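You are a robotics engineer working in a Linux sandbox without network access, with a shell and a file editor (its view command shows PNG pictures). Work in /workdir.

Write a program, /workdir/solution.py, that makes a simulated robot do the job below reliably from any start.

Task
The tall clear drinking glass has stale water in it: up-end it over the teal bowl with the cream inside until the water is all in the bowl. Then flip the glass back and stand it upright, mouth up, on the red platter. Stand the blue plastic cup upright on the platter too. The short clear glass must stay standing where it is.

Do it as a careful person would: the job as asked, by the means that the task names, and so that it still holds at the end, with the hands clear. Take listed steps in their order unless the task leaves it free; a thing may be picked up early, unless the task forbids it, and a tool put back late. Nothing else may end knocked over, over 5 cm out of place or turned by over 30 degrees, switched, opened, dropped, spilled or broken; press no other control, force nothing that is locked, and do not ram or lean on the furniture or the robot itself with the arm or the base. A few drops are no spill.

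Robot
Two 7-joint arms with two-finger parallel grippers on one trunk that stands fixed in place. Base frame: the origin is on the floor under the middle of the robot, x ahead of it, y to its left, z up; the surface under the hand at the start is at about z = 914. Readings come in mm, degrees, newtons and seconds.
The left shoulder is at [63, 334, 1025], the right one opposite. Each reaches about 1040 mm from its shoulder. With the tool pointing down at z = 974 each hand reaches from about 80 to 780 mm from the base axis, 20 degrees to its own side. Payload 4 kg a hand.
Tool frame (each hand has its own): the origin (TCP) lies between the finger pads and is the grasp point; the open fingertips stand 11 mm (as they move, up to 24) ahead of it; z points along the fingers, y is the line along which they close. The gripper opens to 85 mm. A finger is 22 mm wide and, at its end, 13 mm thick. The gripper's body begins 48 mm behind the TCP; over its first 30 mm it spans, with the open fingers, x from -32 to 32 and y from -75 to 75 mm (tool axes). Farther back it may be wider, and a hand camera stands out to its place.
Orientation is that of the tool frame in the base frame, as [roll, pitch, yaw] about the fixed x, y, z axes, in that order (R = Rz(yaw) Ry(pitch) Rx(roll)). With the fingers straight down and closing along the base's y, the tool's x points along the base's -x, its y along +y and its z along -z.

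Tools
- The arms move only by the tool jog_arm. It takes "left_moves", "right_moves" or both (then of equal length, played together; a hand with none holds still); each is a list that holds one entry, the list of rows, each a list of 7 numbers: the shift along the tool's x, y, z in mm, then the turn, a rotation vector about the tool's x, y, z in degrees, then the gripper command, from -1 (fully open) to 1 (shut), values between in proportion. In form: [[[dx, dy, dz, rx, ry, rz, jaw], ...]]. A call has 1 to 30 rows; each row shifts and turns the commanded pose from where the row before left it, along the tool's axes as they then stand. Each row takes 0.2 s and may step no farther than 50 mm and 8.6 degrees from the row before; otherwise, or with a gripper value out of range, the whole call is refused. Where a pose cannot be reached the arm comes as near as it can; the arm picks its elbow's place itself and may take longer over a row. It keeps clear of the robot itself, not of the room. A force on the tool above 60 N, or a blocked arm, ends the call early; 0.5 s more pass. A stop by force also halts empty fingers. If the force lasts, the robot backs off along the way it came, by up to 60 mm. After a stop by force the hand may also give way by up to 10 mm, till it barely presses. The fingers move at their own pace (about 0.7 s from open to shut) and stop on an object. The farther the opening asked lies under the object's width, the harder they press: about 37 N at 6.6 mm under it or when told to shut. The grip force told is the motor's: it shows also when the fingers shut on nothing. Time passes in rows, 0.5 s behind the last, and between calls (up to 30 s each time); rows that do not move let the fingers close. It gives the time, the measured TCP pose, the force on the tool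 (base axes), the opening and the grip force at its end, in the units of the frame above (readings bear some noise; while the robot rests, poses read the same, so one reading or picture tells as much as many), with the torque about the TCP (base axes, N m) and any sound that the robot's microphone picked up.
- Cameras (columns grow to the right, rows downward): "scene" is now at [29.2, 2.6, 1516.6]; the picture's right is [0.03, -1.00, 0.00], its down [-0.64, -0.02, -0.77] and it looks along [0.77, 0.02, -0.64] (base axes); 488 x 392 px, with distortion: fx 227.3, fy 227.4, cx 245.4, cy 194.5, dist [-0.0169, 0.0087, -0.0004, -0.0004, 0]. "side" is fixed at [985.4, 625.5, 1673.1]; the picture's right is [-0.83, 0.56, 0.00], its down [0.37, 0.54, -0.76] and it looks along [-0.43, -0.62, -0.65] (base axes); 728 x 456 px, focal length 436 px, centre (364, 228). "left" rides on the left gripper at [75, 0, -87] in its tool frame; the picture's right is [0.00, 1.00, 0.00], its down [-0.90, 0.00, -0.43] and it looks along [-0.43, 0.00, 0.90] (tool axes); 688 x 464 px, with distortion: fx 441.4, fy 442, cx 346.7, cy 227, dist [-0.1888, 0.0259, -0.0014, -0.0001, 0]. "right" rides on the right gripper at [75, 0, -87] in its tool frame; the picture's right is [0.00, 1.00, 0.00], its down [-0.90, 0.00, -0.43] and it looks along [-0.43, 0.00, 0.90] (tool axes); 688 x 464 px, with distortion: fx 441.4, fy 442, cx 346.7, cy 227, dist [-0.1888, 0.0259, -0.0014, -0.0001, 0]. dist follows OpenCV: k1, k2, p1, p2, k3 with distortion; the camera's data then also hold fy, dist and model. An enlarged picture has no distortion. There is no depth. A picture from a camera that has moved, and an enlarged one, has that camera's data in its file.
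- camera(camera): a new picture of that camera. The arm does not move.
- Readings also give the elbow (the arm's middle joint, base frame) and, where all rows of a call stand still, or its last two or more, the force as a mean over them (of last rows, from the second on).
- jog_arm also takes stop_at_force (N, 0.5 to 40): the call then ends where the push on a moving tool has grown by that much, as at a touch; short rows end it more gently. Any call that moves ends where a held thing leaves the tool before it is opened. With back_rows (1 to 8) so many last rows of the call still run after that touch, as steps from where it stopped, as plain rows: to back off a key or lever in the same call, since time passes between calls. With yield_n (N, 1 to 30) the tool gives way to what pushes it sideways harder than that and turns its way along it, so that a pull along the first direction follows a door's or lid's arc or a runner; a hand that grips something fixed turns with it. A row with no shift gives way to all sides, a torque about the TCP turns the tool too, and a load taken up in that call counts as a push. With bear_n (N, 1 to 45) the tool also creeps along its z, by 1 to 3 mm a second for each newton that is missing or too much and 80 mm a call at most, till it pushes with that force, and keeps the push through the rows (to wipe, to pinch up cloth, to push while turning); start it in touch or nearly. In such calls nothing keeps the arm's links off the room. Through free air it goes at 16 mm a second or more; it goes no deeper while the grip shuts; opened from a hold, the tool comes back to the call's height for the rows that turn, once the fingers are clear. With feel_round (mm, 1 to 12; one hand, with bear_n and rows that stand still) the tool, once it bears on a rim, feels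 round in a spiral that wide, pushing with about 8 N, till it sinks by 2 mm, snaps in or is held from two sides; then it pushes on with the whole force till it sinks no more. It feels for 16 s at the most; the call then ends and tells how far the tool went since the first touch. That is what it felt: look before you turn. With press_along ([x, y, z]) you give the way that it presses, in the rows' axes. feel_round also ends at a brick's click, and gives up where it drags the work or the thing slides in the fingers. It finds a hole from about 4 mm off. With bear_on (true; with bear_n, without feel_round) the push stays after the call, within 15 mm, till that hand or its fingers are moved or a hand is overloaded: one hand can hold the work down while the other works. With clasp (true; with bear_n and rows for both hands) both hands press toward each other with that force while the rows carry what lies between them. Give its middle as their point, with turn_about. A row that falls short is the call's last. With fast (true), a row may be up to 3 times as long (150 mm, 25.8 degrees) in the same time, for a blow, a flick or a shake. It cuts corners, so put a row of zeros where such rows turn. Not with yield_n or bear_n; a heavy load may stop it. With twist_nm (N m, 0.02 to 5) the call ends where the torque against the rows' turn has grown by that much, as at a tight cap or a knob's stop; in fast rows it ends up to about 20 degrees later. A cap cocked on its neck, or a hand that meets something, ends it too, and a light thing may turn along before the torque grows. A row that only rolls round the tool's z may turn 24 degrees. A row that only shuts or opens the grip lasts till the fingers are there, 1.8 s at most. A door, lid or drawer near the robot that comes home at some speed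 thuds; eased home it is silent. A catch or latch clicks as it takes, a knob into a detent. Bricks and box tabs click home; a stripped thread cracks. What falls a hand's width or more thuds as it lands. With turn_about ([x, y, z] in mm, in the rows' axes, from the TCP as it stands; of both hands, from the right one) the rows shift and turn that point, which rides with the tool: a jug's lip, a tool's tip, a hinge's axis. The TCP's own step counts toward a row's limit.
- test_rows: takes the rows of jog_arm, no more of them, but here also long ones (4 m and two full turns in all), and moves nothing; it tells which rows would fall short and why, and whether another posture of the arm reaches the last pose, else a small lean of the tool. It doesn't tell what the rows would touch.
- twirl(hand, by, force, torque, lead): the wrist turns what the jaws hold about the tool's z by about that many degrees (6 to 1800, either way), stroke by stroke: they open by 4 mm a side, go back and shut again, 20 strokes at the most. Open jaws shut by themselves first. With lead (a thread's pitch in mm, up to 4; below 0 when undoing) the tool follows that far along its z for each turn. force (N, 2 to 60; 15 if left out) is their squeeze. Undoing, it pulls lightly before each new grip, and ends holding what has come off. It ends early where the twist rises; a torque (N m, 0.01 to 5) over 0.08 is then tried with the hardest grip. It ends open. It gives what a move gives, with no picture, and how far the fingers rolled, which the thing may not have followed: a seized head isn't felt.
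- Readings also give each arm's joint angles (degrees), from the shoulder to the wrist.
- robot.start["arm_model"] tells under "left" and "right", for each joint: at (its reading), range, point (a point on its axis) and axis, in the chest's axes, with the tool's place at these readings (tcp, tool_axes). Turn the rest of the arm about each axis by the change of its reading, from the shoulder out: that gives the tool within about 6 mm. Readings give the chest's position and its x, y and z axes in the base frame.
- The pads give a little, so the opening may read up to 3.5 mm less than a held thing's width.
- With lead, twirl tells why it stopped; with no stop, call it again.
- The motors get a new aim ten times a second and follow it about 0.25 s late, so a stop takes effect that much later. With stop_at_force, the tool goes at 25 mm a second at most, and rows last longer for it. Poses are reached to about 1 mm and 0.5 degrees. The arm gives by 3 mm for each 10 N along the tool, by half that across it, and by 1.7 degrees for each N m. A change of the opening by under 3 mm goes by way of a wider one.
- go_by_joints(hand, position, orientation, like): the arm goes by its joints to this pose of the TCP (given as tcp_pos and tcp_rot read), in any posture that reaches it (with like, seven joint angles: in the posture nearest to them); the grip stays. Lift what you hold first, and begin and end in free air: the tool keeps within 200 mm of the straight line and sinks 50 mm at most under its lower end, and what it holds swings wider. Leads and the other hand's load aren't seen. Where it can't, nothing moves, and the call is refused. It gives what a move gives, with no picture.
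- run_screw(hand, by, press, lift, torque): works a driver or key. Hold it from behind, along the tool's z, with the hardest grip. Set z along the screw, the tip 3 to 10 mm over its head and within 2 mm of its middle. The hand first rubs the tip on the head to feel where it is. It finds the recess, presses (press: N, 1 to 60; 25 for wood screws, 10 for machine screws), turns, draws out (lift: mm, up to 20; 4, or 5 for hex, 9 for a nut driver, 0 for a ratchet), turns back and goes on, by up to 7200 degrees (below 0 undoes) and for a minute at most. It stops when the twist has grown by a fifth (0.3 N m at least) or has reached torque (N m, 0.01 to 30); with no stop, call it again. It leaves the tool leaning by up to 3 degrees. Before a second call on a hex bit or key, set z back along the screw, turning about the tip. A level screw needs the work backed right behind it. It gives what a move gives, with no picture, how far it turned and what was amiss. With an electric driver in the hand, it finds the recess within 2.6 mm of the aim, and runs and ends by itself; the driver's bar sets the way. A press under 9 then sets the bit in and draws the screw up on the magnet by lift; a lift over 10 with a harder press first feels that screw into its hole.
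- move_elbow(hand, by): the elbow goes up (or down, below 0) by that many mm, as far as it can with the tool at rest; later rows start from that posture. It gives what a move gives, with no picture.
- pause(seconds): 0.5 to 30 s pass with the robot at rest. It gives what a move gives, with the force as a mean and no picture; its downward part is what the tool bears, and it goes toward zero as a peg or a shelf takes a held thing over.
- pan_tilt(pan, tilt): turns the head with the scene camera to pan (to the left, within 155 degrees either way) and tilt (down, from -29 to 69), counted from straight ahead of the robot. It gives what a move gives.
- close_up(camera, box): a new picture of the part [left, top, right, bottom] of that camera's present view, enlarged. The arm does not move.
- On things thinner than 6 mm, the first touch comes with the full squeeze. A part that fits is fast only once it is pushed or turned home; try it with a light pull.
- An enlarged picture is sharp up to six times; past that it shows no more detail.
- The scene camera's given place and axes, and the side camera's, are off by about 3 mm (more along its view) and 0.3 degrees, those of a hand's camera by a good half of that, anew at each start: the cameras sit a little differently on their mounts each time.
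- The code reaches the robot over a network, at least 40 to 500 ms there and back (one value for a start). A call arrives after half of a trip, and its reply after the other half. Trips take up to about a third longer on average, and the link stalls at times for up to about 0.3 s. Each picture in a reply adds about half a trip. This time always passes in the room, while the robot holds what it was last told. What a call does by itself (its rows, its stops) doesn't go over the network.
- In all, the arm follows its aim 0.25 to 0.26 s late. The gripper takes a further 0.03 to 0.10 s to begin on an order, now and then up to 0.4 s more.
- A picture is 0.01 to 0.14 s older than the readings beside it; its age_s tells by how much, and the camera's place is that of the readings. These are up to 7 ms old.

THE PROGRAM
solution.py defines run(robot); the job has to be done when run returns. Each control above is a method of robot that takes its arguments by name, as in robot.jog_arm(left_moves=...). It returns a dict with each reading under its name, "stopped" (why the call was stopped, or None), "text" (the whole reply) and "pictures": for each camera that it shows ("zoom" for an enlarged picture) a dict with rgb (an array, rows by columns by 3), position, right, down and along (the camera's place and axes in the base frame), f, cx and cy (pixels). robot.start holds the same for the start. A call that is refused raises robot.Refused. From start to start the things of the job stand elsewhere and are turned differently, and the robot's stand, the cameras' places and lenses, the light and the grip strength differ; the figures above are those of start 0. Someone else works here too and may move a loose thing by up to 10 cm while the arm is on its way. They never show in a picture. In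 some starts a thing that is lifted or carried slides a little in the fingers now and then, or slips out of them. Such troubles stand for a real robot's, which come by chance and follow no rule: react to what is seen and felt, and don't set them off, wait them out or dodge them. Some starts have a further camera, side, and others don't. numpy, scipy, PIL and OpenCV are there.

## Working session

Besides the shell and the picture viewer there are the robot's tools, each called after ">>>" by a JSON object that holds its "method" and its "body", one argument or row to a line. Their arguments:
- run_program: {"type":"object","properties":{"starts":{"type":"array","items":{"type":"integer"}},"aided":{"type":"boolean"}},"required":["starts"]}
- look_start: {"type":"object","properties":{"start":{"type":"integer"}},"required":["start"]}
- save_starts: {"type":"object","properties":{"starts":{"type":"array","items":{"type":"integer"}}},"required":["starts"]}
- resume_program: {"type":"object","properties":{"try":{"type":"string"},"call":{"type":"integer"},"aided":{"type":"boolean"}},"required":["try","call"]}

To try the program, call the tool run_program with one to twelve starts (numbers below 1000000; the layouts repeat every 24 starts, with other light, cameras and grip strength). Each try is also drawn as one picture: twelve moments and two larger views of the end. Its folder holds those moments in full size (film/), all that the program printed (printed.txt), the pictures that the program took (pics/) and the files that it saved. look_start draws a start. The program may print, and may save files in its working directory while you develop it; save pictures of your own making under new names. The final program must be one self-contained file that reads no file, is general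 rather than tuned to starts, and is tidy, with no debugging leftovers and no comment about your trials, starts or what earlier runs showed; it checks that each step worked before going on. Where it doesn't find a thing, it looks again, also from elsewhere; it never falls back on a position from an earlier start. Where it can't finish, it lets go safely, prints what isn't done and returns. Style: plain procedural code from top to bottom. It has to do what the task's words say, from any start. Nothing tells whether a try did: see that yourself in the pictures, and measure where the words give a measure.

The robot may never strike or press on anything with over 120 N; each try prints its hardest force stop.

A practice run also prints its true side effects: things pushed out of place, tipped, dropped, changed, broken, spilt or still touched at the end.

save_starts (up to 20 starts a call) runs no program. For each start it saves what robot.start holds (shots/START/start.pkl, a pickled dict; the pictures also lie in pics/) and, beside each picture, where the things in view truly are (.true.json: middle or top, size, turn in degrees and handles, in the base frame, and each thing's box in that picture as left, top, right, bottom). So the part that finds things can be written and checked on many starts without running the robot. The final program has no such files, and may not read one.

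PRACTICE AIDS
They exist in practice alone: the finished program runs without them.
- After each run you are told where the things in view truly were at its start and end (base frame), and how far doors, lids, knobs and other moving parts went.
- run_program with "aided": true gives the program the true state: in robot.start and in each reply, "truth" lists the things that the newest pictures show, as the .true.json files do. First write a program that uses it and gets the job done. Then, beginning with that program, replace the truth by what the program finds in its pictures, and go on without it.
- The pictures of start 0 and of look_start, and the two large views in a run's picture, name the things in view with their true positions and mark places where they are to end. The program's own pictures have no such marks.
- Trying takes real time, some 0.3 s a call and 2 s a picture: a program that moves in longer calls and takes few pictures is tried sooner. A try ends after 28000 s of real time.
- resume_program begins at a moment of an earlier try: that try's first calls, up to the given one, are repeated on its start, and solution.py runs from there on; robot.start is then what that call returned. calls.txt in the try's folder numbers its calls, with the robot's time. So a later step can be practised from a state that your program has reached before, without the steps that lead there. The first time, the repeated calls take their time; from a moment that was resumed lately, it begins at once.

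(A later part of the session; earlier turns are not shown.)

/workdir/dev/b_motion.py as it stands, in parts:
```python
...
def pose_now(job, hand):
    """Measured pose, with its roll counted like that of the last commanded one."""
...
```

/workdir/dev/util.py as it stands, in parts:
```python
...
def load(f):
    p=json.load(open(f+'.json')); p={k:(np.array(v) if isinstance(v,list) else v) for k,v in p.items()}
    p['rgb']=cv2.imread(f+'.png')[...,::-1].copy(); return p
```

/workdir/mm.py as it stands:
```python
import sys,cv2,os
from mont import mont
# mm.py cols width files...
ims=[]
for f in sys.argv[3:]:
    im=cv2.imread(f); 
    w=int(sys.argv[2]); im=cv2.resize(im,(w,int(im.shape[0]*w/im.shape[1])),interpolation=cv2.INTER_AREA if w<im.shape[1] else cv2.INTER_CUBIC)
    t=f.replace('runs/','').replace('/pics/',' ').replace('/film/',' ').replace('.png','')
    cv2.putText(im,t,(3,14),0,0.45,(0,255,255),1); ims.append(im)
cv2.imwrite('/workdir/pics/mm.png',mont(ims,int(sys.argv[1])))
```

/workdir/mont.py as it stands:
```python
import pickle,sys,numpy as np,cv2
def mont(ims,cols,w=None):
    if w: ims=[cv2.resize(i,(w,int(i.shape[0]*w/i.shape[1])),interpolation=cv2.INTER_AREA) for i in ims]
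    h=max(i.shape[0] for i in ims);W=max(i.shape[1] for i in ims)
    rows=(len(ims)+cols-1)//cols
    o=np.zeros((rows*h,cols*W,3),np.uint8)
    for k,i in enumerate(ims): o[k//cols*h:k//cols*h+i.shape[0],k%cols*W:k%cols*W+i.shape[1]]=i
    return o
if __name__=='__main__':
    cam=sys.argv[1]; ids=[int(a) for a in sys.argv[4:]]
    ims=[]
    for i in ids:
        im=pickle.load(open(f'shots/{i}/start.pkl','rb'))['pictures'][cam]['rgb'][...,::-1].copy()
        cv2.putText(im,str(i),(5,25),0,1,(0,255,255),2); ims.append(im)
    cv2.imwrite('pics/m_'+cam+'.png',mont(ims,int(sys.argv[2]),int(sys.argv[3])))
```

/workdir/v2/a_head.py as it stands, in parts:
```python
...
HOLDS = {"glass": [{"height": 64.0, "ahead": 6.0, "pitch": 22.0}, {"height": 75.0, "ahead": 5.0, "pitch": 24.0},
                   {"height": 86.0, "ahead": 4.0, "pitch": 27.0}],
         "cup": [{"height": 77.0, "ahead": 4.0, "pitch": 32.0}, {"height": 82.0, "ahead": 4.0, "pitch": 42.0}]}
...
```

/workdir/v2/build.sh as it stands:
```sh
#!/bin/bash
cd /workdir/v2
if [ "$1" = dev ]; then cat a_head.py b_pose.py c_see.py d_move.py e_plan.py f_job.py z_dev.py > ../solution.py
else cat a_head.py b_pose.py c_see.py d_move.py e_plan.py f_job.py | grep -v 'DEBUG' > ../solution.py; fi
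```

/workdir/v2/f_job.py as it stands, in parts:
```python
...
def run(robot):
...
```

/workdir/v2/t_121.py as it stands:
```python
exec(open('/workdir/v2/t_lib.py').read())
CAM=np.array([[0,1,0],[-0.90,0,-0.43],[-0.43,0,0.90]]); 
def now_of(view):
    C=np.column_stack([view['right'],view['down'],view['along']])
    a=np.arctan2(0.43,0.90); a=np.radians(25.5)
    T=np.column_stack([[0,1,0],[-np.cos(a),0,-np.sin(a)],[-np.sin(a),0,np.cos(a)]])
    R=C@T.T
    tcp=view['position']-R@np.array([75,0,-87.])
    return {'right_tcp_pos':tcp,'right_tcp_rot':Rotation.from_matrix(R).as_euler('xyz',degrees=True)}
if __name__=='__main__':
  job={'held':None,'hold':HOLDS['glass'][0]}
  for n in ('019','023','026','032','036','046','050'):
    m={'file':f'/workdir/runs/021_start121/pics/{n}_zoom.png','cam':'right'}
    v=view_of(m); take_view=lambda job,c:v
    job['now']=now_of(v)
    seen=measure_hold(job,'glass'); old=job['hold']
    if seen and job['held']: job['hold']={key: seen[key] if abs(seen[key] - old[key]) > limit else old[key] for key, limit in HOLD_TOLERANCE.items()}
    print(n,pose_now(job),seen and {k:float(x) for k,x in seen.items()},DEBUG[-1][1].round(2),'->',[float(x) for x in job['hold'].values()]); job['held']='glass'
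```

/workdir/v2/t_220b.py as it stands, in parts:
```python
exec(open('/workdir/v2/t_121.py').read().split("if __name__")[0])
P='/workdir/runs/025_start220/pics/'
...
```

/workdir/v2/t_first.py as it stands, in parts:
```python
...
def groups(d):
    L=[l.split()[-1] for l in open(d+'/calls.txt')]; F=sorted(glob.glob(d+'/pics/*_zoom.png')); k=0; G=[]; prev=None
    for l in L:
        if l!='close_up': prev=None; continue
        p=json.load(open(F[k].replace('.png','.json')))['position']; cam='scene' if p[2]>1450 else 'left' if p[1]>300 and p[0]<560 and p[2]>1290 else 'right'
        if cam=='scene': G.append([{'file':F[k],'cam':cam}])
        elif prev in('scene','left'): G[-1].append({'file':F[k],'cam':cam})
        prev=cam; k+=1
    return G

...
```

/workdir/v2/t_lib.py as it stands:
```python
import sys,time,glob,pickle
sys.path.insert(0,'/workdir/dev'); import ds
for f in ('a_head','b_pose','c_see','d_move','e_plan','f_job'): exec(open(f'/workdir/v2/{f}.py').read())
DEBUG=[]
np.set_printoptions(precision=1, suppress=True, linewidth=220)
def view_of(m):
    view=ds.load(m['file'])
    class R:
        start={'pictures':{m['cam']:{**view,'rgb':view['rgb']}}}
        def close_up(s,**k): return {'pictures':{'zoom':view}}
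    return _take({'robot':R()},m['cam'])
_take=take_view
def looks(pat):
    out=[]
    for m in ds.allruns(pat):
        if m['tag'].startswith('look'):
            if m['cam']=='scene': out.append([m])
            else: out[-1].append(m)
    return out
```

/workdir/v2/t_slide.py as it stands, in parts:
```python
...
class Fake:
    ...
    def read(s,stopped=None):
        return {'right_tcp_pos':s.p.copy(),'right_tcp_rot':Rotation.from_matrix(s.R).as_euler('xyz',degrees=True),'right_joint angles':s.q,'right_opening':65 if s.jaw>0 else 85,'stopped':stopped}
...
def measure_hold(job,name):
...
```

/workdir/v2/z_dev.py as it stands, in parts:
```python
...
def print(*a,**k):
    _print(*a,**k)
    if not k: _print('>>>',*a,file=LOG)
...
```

```bash
cd /workdir && cat runs/027_start305/calls.txt | sed -n 14,40p | tr '\n' ';'; P=runs/027_start305/pics; ls $P | grep zoom.png | tr '\n' ' '; cat > v2/t_305.py <<'E'
exec(open('/workdir/v2/t_121.py').read().split("if __name__")[0])
import json
for d in sys.argv[1:]:
  job={'held':'glass','hold':HOLDS['glass'][0]}
  for f in sorted(glob.glob(d+'/pics/*_zoom.png'))[7:18]:
    p=json.load(open(f.replace('.png','.json')))['position']
    if p[2]>1450 or p[1]>300: continue
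    v=view_of({'file':f,'cam':'right'}); take_view=lambda j,c:v; job['now']=now_of(v)
    r=measure_hold(job,'glass'); print(f[-12:-9],pose_now(job),r and [float(x) for x in r.values()],DEBUG[-1][1].round(2))
E
python v2/t_305.py runs/027_start305; python mm.py 4 400 $(ls $P/*_zoom.png | sed -n '8,9p;10p;12p;13,15p;18p') 
```

```text
14 29.1 s jog_arm;15 29.3 s close_up;16 31.4 s jog_arm;17 36.0 s jog_arm;18 36.2 s close_up;19 36.7 s test_rows;20 39.1 s jog_arm;21 39.3 s close_up;22 39.7 s close_up;23 40.0 s close_up;24 44.0 s jog_arm;25 44.2 s close_up;26 44.6 s close_up;27 44.9 s close_up;28 49.6 s jog_arm;29 53.7 s jog_arm;30 57.3 s jog_arm;31 61.8 s jog_arm;32 66.3 s jog_arm;33 66.5 s test_rows;34 71.0 s jog_arm;35 73.1 s jog_arm;36 73.3 s close_up;37 73.5 s close_up;38 73.8 s close_up;39 77.2 s close_up;40 77.5 s close_up;006_zoom.png 007_zoom.png 008_zoom.png 012_zoom.png 013_zoom.png 014_zoom.png 016_zoom.png 019_zoom.png 023_zoom.png 026_zoom.png 027_zoom.png 028_zoom.png 031_zoom.png 032_zoom.png 033_zoom.png 046_zoom.png 047_zoom.png 048_zoom.png 049_zoom.png 050_zoom.png 051_zoom.png 054_zoom.png 055_zoom.png 056_zoom.png 059_zoom.png 060_zoom.png 061_zoom.png 019 [ 487.8 -140.6  977.6   60.1   22.1    0.1] [64.0, 9.0, 25.0, 3.0] 0.73
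023 [ 488.8 -141.3 1113.1   59.9   21.7   -0.1] [62.0, 4.5, 22.0, 1.5] 0.8
026 [ 624.4 -150.4 1111.6   59.6   22.4    0.2] [64.0, 6.0, 22.0, 1.5] 0.72
031 [ 588.8 -118.6 1072.9   60.2   21.8   51.9] [64.0, 7.5, 22.0, 3.0] 0.78
048 [ 370.3 -319.7 1190.4   44.8   24.    -0.4] None 0.38
```

View /workdir/pics/mm.png

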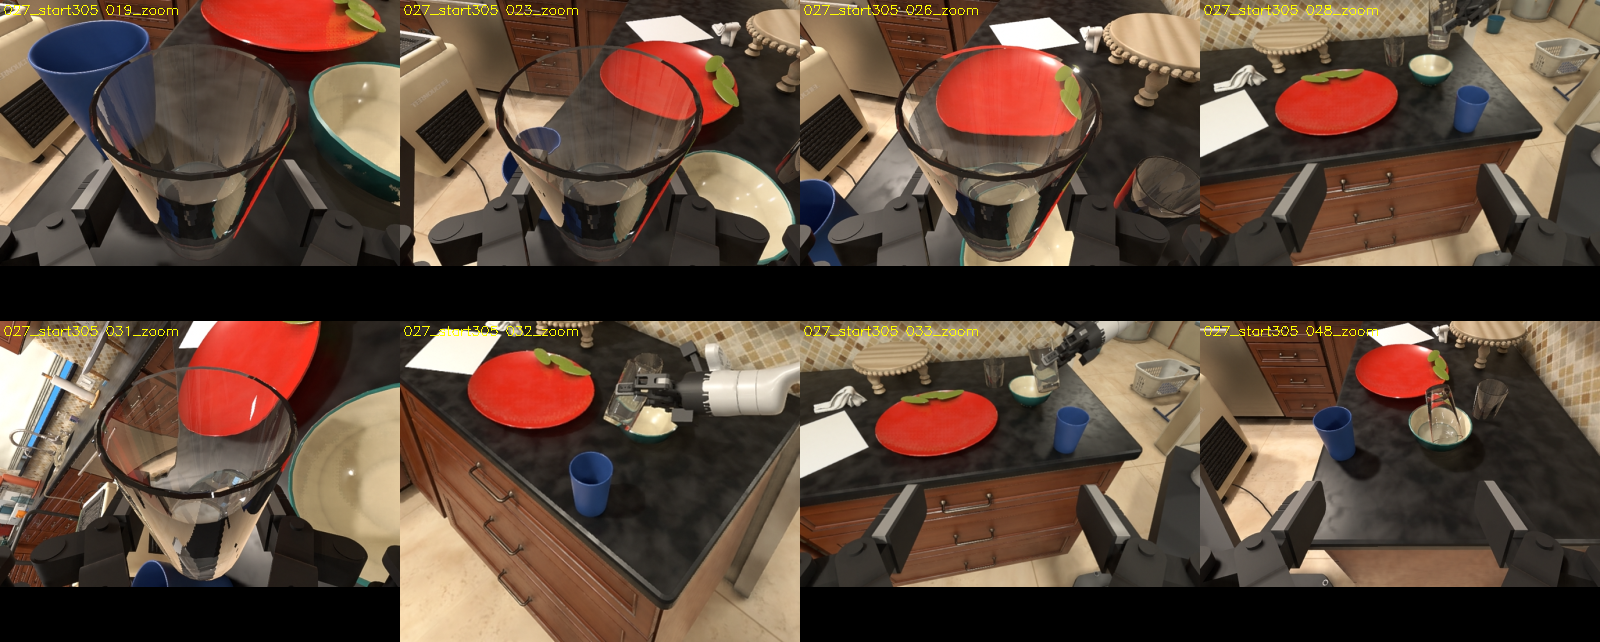

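View /workdir/runs/027_start305/film.png

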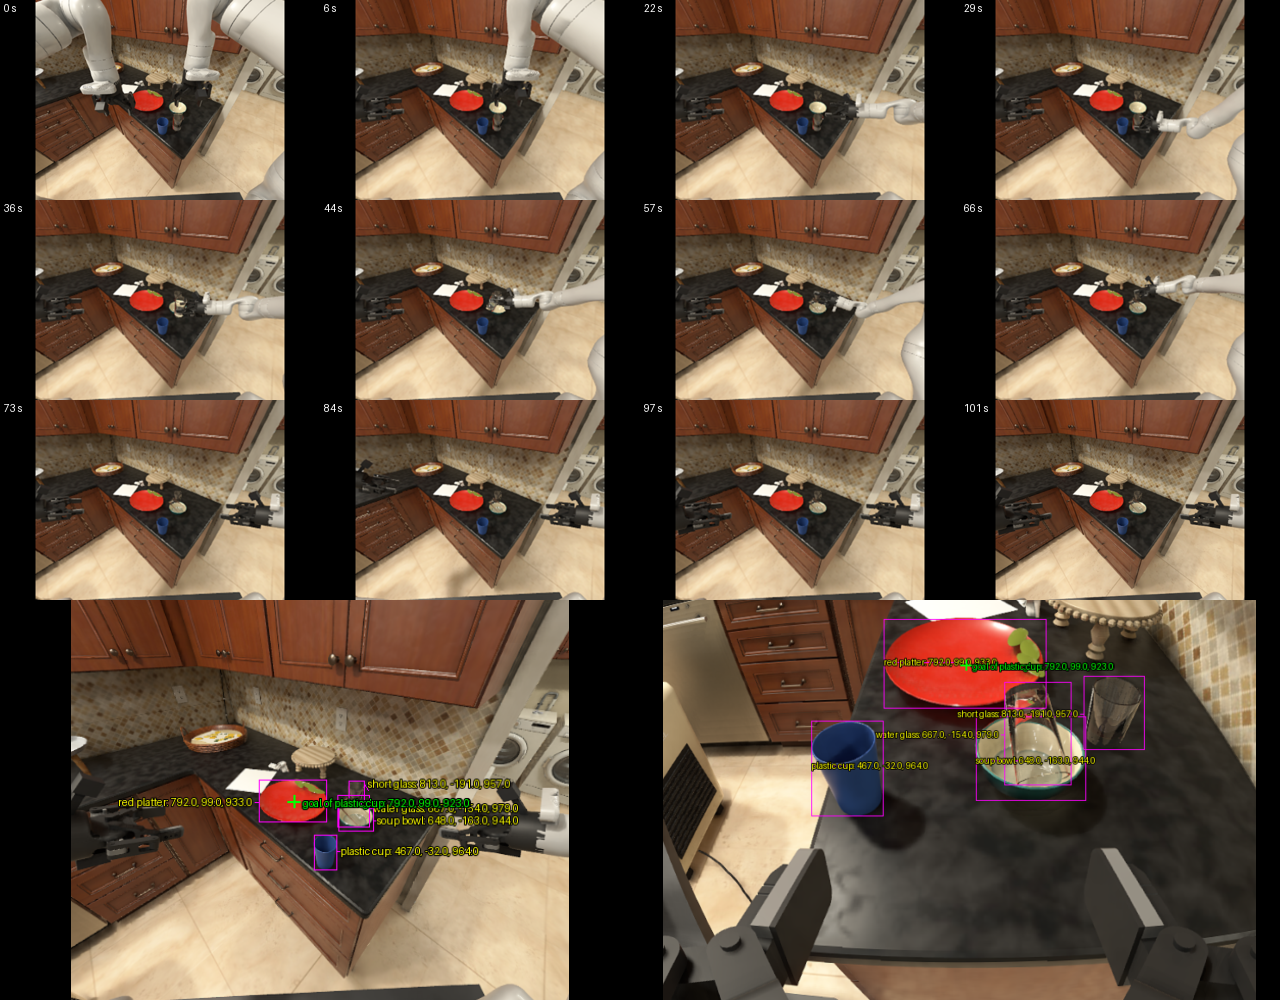

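```bash
cd /workdir && cp solution.py v2/solution_027.py && v2/build.sh dev && sed -i "s/o{r\['right_opening'\]:.0f}\"/o{r['right_opening']:.1f} g{r['right_grip_force']:.0f}\"/" v2/z_dev.py && v2/build.sh dev && grep -c "grip_force" solution.py
```

```text
1
```

>>> {"method": "run_program", "body": {
  "starts": [305],
  "aided": true
}}

```text
start 305: the program ran to its end; ended at 153 s after 89 calls; force stops 0; side effects: none; picture: runs/028_start305/film.png
truly, at the start (base frame, mm): water glass middle [488.0, -134.0, 974.0], turned -135.0 degrees; soup bowl middle [648.0, -163.0, 944.0], turned -63.0 degrees; red platter middle [792.0, 99.0, 933.0], turned -135.0 degrees; plastic cup middle [467.0, -32.0, 964.0], turned -40.0 degrees; short glass middle [813.0, -191.0, 957.0], turned -135.0 degrees
truly, at the end (base frame, mm): water glass middle [841.0, 120.0, 980.0], turned -150.0 degrees; soup bowl middle [648.0, -163.0, 944.0], turned -63.0 degrees; red platter middle [792.0, 99.0, 933.0], turned -135.0 degrees; plastic cup middle [746.0, 83.0, 970.0], turned -45.0 degrees; short glass middle [813.0, -191.0, 957.0], turned -135.0 degrees
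truly, parts that move: wide top drawer slides from 0 (shut) to 453 (open) mm: 0 at the start, 0 to 0 on the way, 0 at the end
Done: the water is in the bowl, and the glass and the cup stand on the platter.
```

```bash
cd /workdir && v2/build.sh && grep -E "pour|HELD|SLID|set_jaw" runs/028_start305/log.txt | sed 's/q \[[^]]*\]//; s/e \[[^]]*\]//' | cut -c1-130 | head -24; python - <<'E'
import pickle,glob,numpy as np
G=[]
for f in sorted(glob.glob('/workdir/runs/0[12]*/meta.pkl')):
    M=pickle.load(open(f,'rb'))[0]; g=[m['now']['right_grip_force'] for m in M if m.get('held')=='glass']
    if g: G.append(round(np.median(g)))
print(sorted(G))
E
```

```text
16 34s set_jaw<pick_up [ 486 -139  978   60   22    0]  F1 o60.8 g20 
      HELD glass [-1.8  0.3  6.5] tilt 1 z 1048.0
20 42s come_over<pour [ 622 -150 1112   60   22    0]  F3 o59.9 g19 
24 47s pour [ 588 -120 1072   60   22   52]  F3 o59.9 g19 
28 52s pour [ 596 -110 1049   60   22   87]  F3 o59.9 g19 
29 57s pour [ 618 -119 1045   60   16  120]  F2 o59.9 g19 
30 61s pour [ 652 -153 1107   60   -8  178]  F3 o58.2 g20 
31 65s pour [ 652 -153 1107   60   -8  178]  F3 o58.2 g21 
33 69s pour [ 597 -109 1063   60   22   91]  F2 o58.2 g20 
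34 73s pour [ 622 -152 1127   60   22    0]  F2 o58.2 g20 
47 90s set_jaw<set_down [835 112 984  53  22   0]  F1 o85.2 g0 
      SLID glass [ 0.1 -0.5 10.6] tilt 0 z 920.0
67 119s set_jaw<pick_up [466 -37 993  75  32   0]  F1 o71.3 g21 
      HELD cup [-22.1   0.1  18.8] tilt 1 z 1031.0
      SLID cup [-18.7  -0.3  18.6] tilt 1 z 962.0
79 139s set_jaw<set_down [744  78 996  67  32   0]  F1 o85.1 g0 
[20, 21, 21, 22, 22, 22, 23, 23, 23, 23, 25, 25, 26, 27, 27, 28, 28, 28, 29, 29, 30, 30, 30, 30, 31, 31, 32, 33, 35, 36, 36, 37, 38, 38, 40, 41, 41, 42, 42, 43]
```

```bash
cd /workdir && v2/build.sh && cmp solution.py v2/solution_027.py && cmp solution.py runs/027_start311/solution.py && echo same
```

```text
same
```

>>> {"method": "run_program", "body": {
  "starts": [312,313,314,315,316,317,318,319,320,321,322,323]
}}

```text
start 312: the program ran to its end; ended at 137 s after 89 calls; force stops 0; side effects: none; picture: runs/029_start312/film.png
truly, at the start (base frame, mm): water glass middle [417.0, -134.0, 974.0], turned -135.0 degrees; soup bowl middle [586.0, -295.0, 944.0], turned 26.0 degrees; red platter middle [671.0, 149.0, 933.0], turned -127.0 degrees; plastic cup middle [534.0, -74.0, 964.0], turned -140.0 degrees; short glass middle [742.0, -191.0, 957.0], turned -135.0 degrees
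truly, at the end (base frame, mm): water glass middle [697.0, 191.0, 980.0], turned -127.0 degrees; soup bowl middle [586.0, -295.0, 944.0], turned 26.0 degrees; red platter middle [671.0, 149.0, 933.0], turned -127.0 degrees; plastic cup middle [647.0, 105.0, 970.0], turned -126.0 degrees; short glass middle [742.0, -191.0, 957.0], turned -135.0 degrees
truly, parts that move: wide top drawer slides from 0 (shut) to 453 (open) mm: 0 at the start, 0 to 0 on the way, 0 at the end
Done: the water is in the bowl, and the glass and the cup stand on the platter.

start 313: the program ran to its end; ended at 163 s after 90 calls; force stops 0; side effects: none; picture: runs/029_start313/film.png
truly, at the start (base frame, mm): water glass middle [488.0, -64.0, 974.0], turned -135.0 degrees; soup bowl middle [605.0, -147.0, 944.0], turned -118.0 degrees; red platter middle [792.0, 170.0, 933.0], turned -135.0 degrees; plastic cup middle [544.0, 22.0, 964.0], turned 158.0 degrees; short glass middle [813.0, -120.0, 957.0], turned -135.0 degrees
truly, at the end (base frame, mm): water glass middle [841.0, 188.0, 980.0], turned -143.0 degrees; soup bowl middle [605.0, -147.0, 944.0], turned -118.0 degrees; red platter middle [792.0, 170.0, 933.0], turned -135.0 degrees; plastic cup middle [749.0, 153.0, 970.0], turned 142.0 degrees; short glass middle [813.0, -120.0, 957.0], turned -135.0 degrees
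truly, parts that move: wide top drawer slides from 0 (shut) to 453 (open) mm: 0 at the start, 0 to 0 on the way, 0 at the end
Done: the water is in the bowl, and the glass and the cup stand on the platter.

start 314: the program ran to its end; ended at 141 s after 89 calls; force stops 0; side effects: none; picture: runs/029_start314/film.png
truly, at the start (base frame, mm): water glass middle [453.0, -99.0, 974.0], turned -135.0 degrees; soup bowl middle [595.0, -182.0, 944.0], turned 156.0 degrees; red platter middle [779.0, 132.0, 933.0], turned -136.0 degrees; plastic cup middle [523.0, -16.0, 964.0], turned 178.0 degrees; short glass middle [778.0, -156.0, 957.0], turned -135.0 degrees
truly, at the end (base frame, mm): water glass middle [831.0, 154.0, 980.0], turned -150.0 degrees; soup bowl middle [595.0, -182.0, 944.0], turned 157.0 degrees; red platter middle [779.0, 132.0, 933.0], turned -136.0 degrees; plastic cup middle [734.0, 116.0, 970.0], turned 171.0 degrees; short glass middle [778.0, -156.0, 957.0], turned -135.0 degrees
truly, parts that move: wide top drawer slides from 0 (shut) to 453 (open) mm: 0 at the start, 0 to 0 on the way, 0 at the end
Done: the water is in the bowl, and the glass and the cup stand on the platter.

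start 315: the program ran to its end; ended at 152 s after 89 calls; force stops 0; side effects: none; picture: runs/029_start315/film.png
truly, at the start (base frame, mm): water glass middle [417.0, -64.0, 974.0], turned -135.0 degrees; soup bowl middle [601.0, -209.0, 944.0], turned 156.0 degrees; red platter middle [721.0, 170.0, 933.0], turned -135.0 degrees; plastic cup middle [525.0, 39.0, 964.0], turned -110.0 degrees; short glass middle [742.0, -120.0, 957.0], turned -135.0 degrees
truly, at the end (base frame, mm): water glass middle [766.0, 203.0, 980.0], turned -145.0 degrees; soup bowl middle [601.0, -209.0, 944.0], turned 156.0 degrees; red platter middle [721.0, 170.0, 933.0], turned -135.0 degrees; plastic cup middle [688.0, 140.0, 970.0], turned -111.0 degrees; short glass middle [742.0, -120.0, 957.0], turned -135.0 degrees
truly, parts that move: wide top drawer slides from 0 (shut) to 453 (open) mm: 0 at the start, 0 to 0 on the way, 0 at the end
Done: the water is in the bowl, and the glass and the cup stand on the platter.

start 316: the program ran to its end; ended at 156 s after 89 calls; force stops 0; side effects: none; picture: runs/029_start316/film.png
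truly, at the start (base frame, mm): water glass middle [417.0, -64.0, 974.0], turned -135.0 degrees; soup bowl middle [522.0, -140.0, 944.0], turned -124.0 degrees; red platter middle [704.0, 193.0, 933.0], turned 48.0 degrees; plastic cup middle [388.0, 70.0, 964.0], turned 43.0 degrees; short glass middle [742.0, -120.0, 957.0], turned -135.0 degrees
truly, at the end (base frame, mm): water glass middle [754.0, 210.0, 980.0], turned -171.0 degrees; soup bowl middle [522.0, -140.0, 944.0], turned -124.0 degrees; red platter middle [704.0, 193.0, 933.0], turned 48.0 degrees; plastic cup middle [658.0, 174.0, 970.0], turned 19.0 degrees; short glass middle [742.0, -120.0, 957.0], turned -135.0 degrees
truly, parts that move: wide top drawer slides from 0 (shut) to 453 (open) mm: 0 at the start, 0 to 0 on the way, 0 at the end
Done: the water is in the bowl, and the glass and the cup stand on the platter.

start 317: the program ran to its end; ended at 417 s after 245 calls; force stops 0; side effects: water glass n5 is still touched; picture: runs/029_start317/film.png
truly, at the start (base frame, mm): water glass middle [453.0, -99.0, 974.0], turned -135.0 degrees; soup bowl middle [640.0, -237.0, 944.0], turned 90.0 degrees; red platter middle [745.0, 168.0, 933.0], turned -50.0 degrees; plastic cup middle [618.0, -41.0, 964.0], turned -45.0 degrees; short glass middle [778.0, -155.0, 957.0], turned -135.0 degrees
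truly, at the end (base frame, mm): water glass middle [384.0, -305.0, 1224.0], turned -159.0 degrees; soup bowl middle [640.0, -237.0, 944.0], turned 90.0 degrees; red platter middle [745.0, 168.0, 933.0], turned -50.0 degrees; plastic cup middle [618.0, -41.0, 964.0], turned -45.0 degrees; short glass middle [778.0, -155.0, 957.0], turned -135.0 degrees
truly, parts that move: wide top drawer slides from 0 (shut) to 453 (open) mm: 0 at the start, 0 to 0 on the way, 0 at the end
Setback: the glass has slid too far in the fingers to be up-ended
Setback: the glass found no footing
Setback: the glass found no footing
Setback: the glass found no footing
Setback: the glass found no footing
Setback: the glass found no footing
Setback: the glass found no footing
Setback: the glass found no footing
Setback: the hand fell short of its aim
Setback: the glass found no footing
Setback: the glass found no footing
Setback: the glass found no footing
Setback: the glass found no footing
Setback: the glass found no footing
Not done: stand the glass on the platter; stand the cup on the platter

start 318: the program ran to its end; ended at 155 s after 89 calls; force stops 0; side effects: none; picture: runs/029_start318/film.png
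truly, at the start (base frame, mm): water glass middle [417.0, -134.0, 974.0], turned -135.0 degrees; soup bowl middle [581.0, -249.0, 944.0], turned -38.0 degrees; red platter middle [693.0, 124.0, 933.0], turned -48.0 degrees; plastic cup middle [518.0, -54.0, 964.0], turned 140.0 degrees; short glass middle [742.0, -191.0, 957.0], turned -135.0 degrees
truly, at the end (base frame, mm): water glass middle [719.0, 172.0, 980.0], turned -135.0 degrees; soup bowl middle [581.0, -249.0, 944.0], turned -38.0 degrees; red platter middle [693.0, 124.0, 933.0], turned -48.0 degrees; plastic cup middle [670.0, 86.0, 970.0], turned 157.0 degrees; short glass middle [742.0, -191.0, 957.0], turned -135.0 degrees
truly, parts that move: wide top drawer slides from 0 (shut) to 453 (open) mm: 0 at the start, 0 to 0 on the way, 0 at the end
Done: the water is in the bowl, and the glass and the cup stand on the platter.

start 319: the program ran to its end; ended at 135 s after 89 calls; force stops 0; side effects: none; picture: runs/029_start319/film.png
truly, at the start (base frame, mm): water glass middle [453.0, -99.0, 974.0], turned -135.0 degrees; soup bowl middle [632.0, -201.0, 944.0], turned 147.0 degrees; red platter middle [757.0, 134.0, 933.0], turned -135.0 degrees; plastic cup middle [475.0, 68.0, 964.0], turned -139.0 degrees; short glass middle [778.0, -155.0, 957.0], turned -135.0 degrees
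truly, at the end (base frame, mm): water glass middle [806.0, 151.0, 980.0], turned -150.0 degrees; soup bowl middle [632.0, -201.0, 944.0], turned 147.0 degrees; red platter middle [757.0, 134.0, 933.0], turned -135.0 degrees; plastic cup middle [713.0, 117.0, 970.0], turned -159.0 degrees; short glass middle [778.0, -155.0, 957.0], turned -135.0 degrees
truly, parts that move: wide top drawer slides from 0 (shut) to 453 (open) mm: 0 at the start, 0 to 0 on the way, 0 at the end
Done: the water is in the bowl, and the glass and the cup stand on the platter.

start 320: the program ran to its end; ended at 145 s after 89 calls; force stops 0; side effects: none; picture: runs/029_start320/film.png
truly, at the start (base frame, mm): water glass middle [417.0, -134.0, 974.0], turned -135.0 degrees; soup bowl middle [611.0, -269.0, 944.0], turned -75.0 degrees; red platter middle [721.0, 99.0, 933.0], turned -135.0 degrees; plastic cup middle [544.0, -65.0, 964.0], turned -15.0 degrees; short glass middle [742.0, -191.0, 957.0], turned -135.0 degrees
truly, at the end (base frame, mm): water glass middle [765.0, 134.0, 980.0], turned -136.0 degrees; soup bowl middle [611.0, -269.0, 944.0], turned -75.0 degrees; red platter middle [721.0, 99.0, 933.0], turned -135.0 degrees; plastic cup middle [688.0, 70.0, 970.0], turned -2.0 degrees; short glass middle [742.0, -191.0, 957.0], turned -135.0 degrees
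truly, parts that move: wide top drawer slides from 0 (shut) to 453 (open) mm: 0 at the start, 0 to 0 on the way, 0 at the end
Done: the water is in the bowl, and the glass and the cup stand on the platter.

start 321: the program ran to its end; ended at 193 s after 102 calls; force stops 0; side effects: none; picture: runs/029_start321/film.png
truly, at the start (base frame, mm): water glass middle [453.0, -99.0, 974.0], turned -135.0 degrees; soup bowl middle [561.0, -208.0, 944.0], turned -121.0 degrees; red platter middle [757.0, 134.0, 933.0], turned -135.0 degrees; plastic cup middle [600.0, -27.0, 964.0], turned 38.0 degrees; short glass middle [778.0, -155.0, 957.0], turned -135.0 degrees
truly, at the end (base frame, mm): water glass middle [782.0, 177.0, 980.0], turned -141.0 degrees; soup bowl middle [561.0, -208.0, 944.0], turned -121.0 degrees; red platter middle [757.0, 134.0, 933.0], turned -135.0 degrees; plastic cup middle [729.0, 91.0, 970.0], turned 41.0 degrees; short glass middle [778.0, -155.0, 957.0], turned -135.0 degrees
truly, parts that move: wide top drawer slides from 0 (shut) to 453 (open) mm: 0 at the start, 0 to 0 on the way, 0 at the end
Setback: the cup is no longer in front of the fingers
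Done: the water is in the bowl, and the glass and the cup stand on the platter.

start 322: the program ran to its end; ended at 152 s after 89 calls; force stops 0; side effects: none; picture: runs/029_start322/film.png
truly, at the start (base frame, mm): water glass middle [453.0, -99.0, 974.0], turned -135.0 degrees; soup bowl middle [621.0, -196.0, 944.0], turned 161.0 degrees; red platter middle [757.0, 134.0, 933.0], turned -135.0 degrees; plastic cup middle [549.0, 25.0, 964.0], turned 125.0 degrees; short glass middle [778.0, -155.0, 957.0], turned -135.0 degrees
truly, at the end (base frame, mm): water glass middle [805.0, 153.0, 980.0], turned -149.0 degrees; soup bowl middle [621.0, -196.0, 944.0], turned 161.0 degrees; red platter middle [757.0, 134.0, 933.0], turned -135.0 degrees; plastic cup middle [710.0, 118.0, 970.0], turned 115.0 degrees; short glass middle [778.0, -155.0, 957.0], turned -135.0 degrees
truly, parts that move: wide top drawer slides from 0 (shut) to 453 (open) mm: 0 at the start, 0 to 0 on the way, 0 at the end
Done: the water is in the bowl, and the glass and the cup stand on the platter.

start 323: the program ran to its end; ended at 136 s after 89 calls; force stops 0; side effects: none; picture: runs/029_start323/film.png
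truly, at the start (base frame, mm): water glass middle [417.0, -134.0, 974.0], turned -135.0 degrees; soup bowl middle [564.0, -240.0, 944.0], turned -116.0 degrees; red platter middle [643.0, 97.0, 933.0], turned 124.0 degrees; plastic cup middle [392.0, -17.0, 964.0], turned -101.0 degrees; short glass middle [742.0, -191.0, 957.0], turned -135.0 degrees
truly, at the end (base frame, mm): water glass middle [680.0, 126.0, 980.0], turned -135.0 degrees; soup bowl middle [564.0, -240.0, 944.0], turned -116.0 degrees; red platter middle [643.0, 97.0, 933.0], turned 124.0 degrees; plastic cup middle [603.0, 57.0, 970.0], turned -104.0 degrees; short glass middle [742.0, -191.0, 957.0], turned -135.0 degrees
truly, parts that move: wide top drawer slides from 0 (shut) to 453 (open) mm: 0 at the start, 0 to 0 on the way, 0 at the end
Done: the water is in the bowl, and the glass and the cup stand on the platter.
```

```bash
cd /workdir && cat > v2/t_317.py <<'E'
exec(open('/workdir/v2/t_121.py').read().split("if __name__")[0])
import json,subprocess
d=sys.argv[1]; job={'held':'glass','hold':HOLDS['glass'][0]}; fs=[]
for f in sorted(glob.glob(d+'/pics/*_zoom.png'))[7:62]:
    p=json.load(open(f.replace('.png','.json')))['position']
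    if p[2]>1450 or p[1]>300: continue
    v=view_of({'file':f,'cam':'right'}); take_view=lambda j,c:v; job['now']=now_of(v)
    r=measure_hold(job,'glass'); print(f[-12:-9],pose_now(job).round(),r and [float(x) for x in r.values()],DEBUG[-1][1].round(2)); fs.append(f)
subprocess.run(['python','mm.py','4','360']+fs[-12:])
E
python v2/t_317.py runs/029_start317
```

```text
019 [ 452. -105.  978.   65.   22.   -0.] [62.0, 7.5, 25.0, 1.5] 0.75
023 [ 452. -105. 1112.   65.   22.   -0.] [102.0, 9.0, 22.0, 0.0] 0.72
026 [ 452. -106. 1150.   67.   22.    0.] [104.0, 10.5, 25.0, 0.0] 0.73
039 [ 432. -154. 1119.   68.   22.   -0.] None 0.24
046 [ 370. -321. 1191.   45.   24.   -0.] None 0.28
052 [ 428. -165. 1119.   65.   22.   -0.] None 0.38
054 [ 427. -163.  999.   65.   22.    0.] None 0.29
057 [ 451. -112.  978.   65.   22.   -0.] [64.0, 7.5, 25.0, 1.5] 0.7
061 [ 450. -113. 1112.   65.   22.   -0.] [64.0, 6.0, 22.0, 0.0] 0.79
064 [ 617. -223. 1112.   52.   22.    0.] [56.0, 9.0, 19.0, 0.0] 0.75
070 [ 616. -225. 1104.   53.   22.    0.] [56.0, 7.5, 19.0, 1.5] 0.7
074 [ 582. -183. 1067.   52.   22.   52.] [56.0, 7.5, 19.0, 1.5] 0.66
083 [ 646. -227. 1106.   52.   -8.  178.] [54.0, 13.5, 22.0, 1.5] 0.56
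087 [ 616. -225. 1120.   53.   22.    1.] [50.0, 13.5, 22.0, 1.5] 0.65
093 [ 765.  209. 1102.   60.   22.   -0.] [68.0, 18.0, 22.0, -3.0] 0.46
098 [ 752.  214. 1179.   60.   22.   -0.] None 0.32
116 [ 755.  212. 1180.   60.   22.   -0.] [136.0, 12.0, 25.0, 1.5] 0.49
132 [ 754.  213. 1179.   60.   22.    0.] None 0.45
```

View /workdir/pics/mm.png

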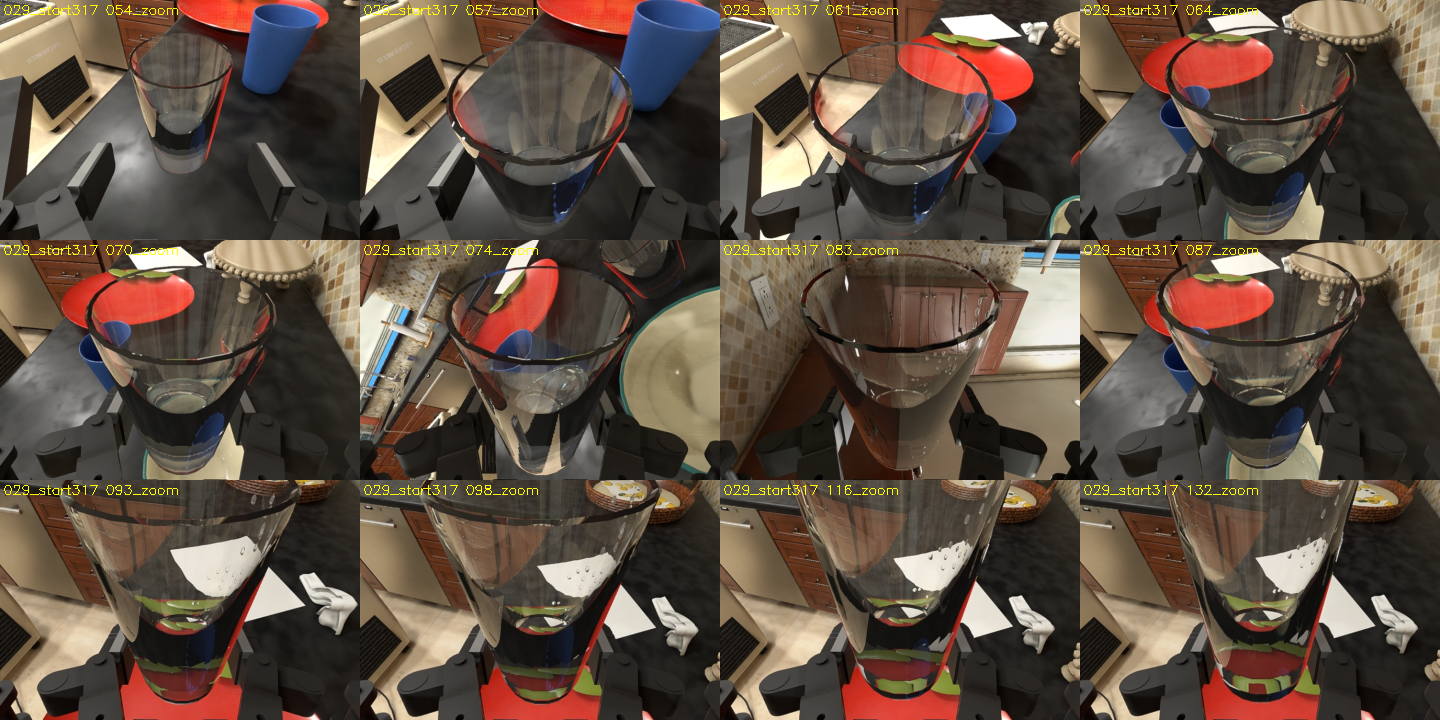

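```bash
cd /workdir; md5sum solution.py v2/solution_027.py; ls; ls v2; cat v2/build.sh
```

```text
8f108ff989d9733eb8ef9f6fe431ef76  solution.py
8f108ff989d9733eb8ef9f6fe431ef76  v2/solution_027.py
dev
mm.py
mont.py
pics
runs
shots
solution.py
st.sh
start0
summ.py
v2
S.pkl
a_head.py
b_pose.py
build.sh
c_see.py
d_move.py
e_plan.py
f_job.py
solution_021.py
solution_025.py
solution_027.py
t_121.py
t_220.py
t_220b.py
t_305.py
t_317.py
t_cab.py
t_first.py
t_floor.py
t_hold.py
t_hold2.py
t_hold3.py
t_hv.py
t_lib.py
t_marg.py
t_marg2.py
t_open.py
t_open2.py
t_plan.py
t_see.py
t_slide.py
z_dev.py
#!/bin/bash
cd /workdir/v2
if [ "$1" = dev ]; then cat a_head.py b_pose.py c_see.py d_move.py e_plan.py f_job.py z_dev.py > ../solution.py
else cat a_head.py b_pose.py c_see.py d_move.py e_plan.py f_job.py | grep -v 'DEBUG' > ../solution.py; fi
```

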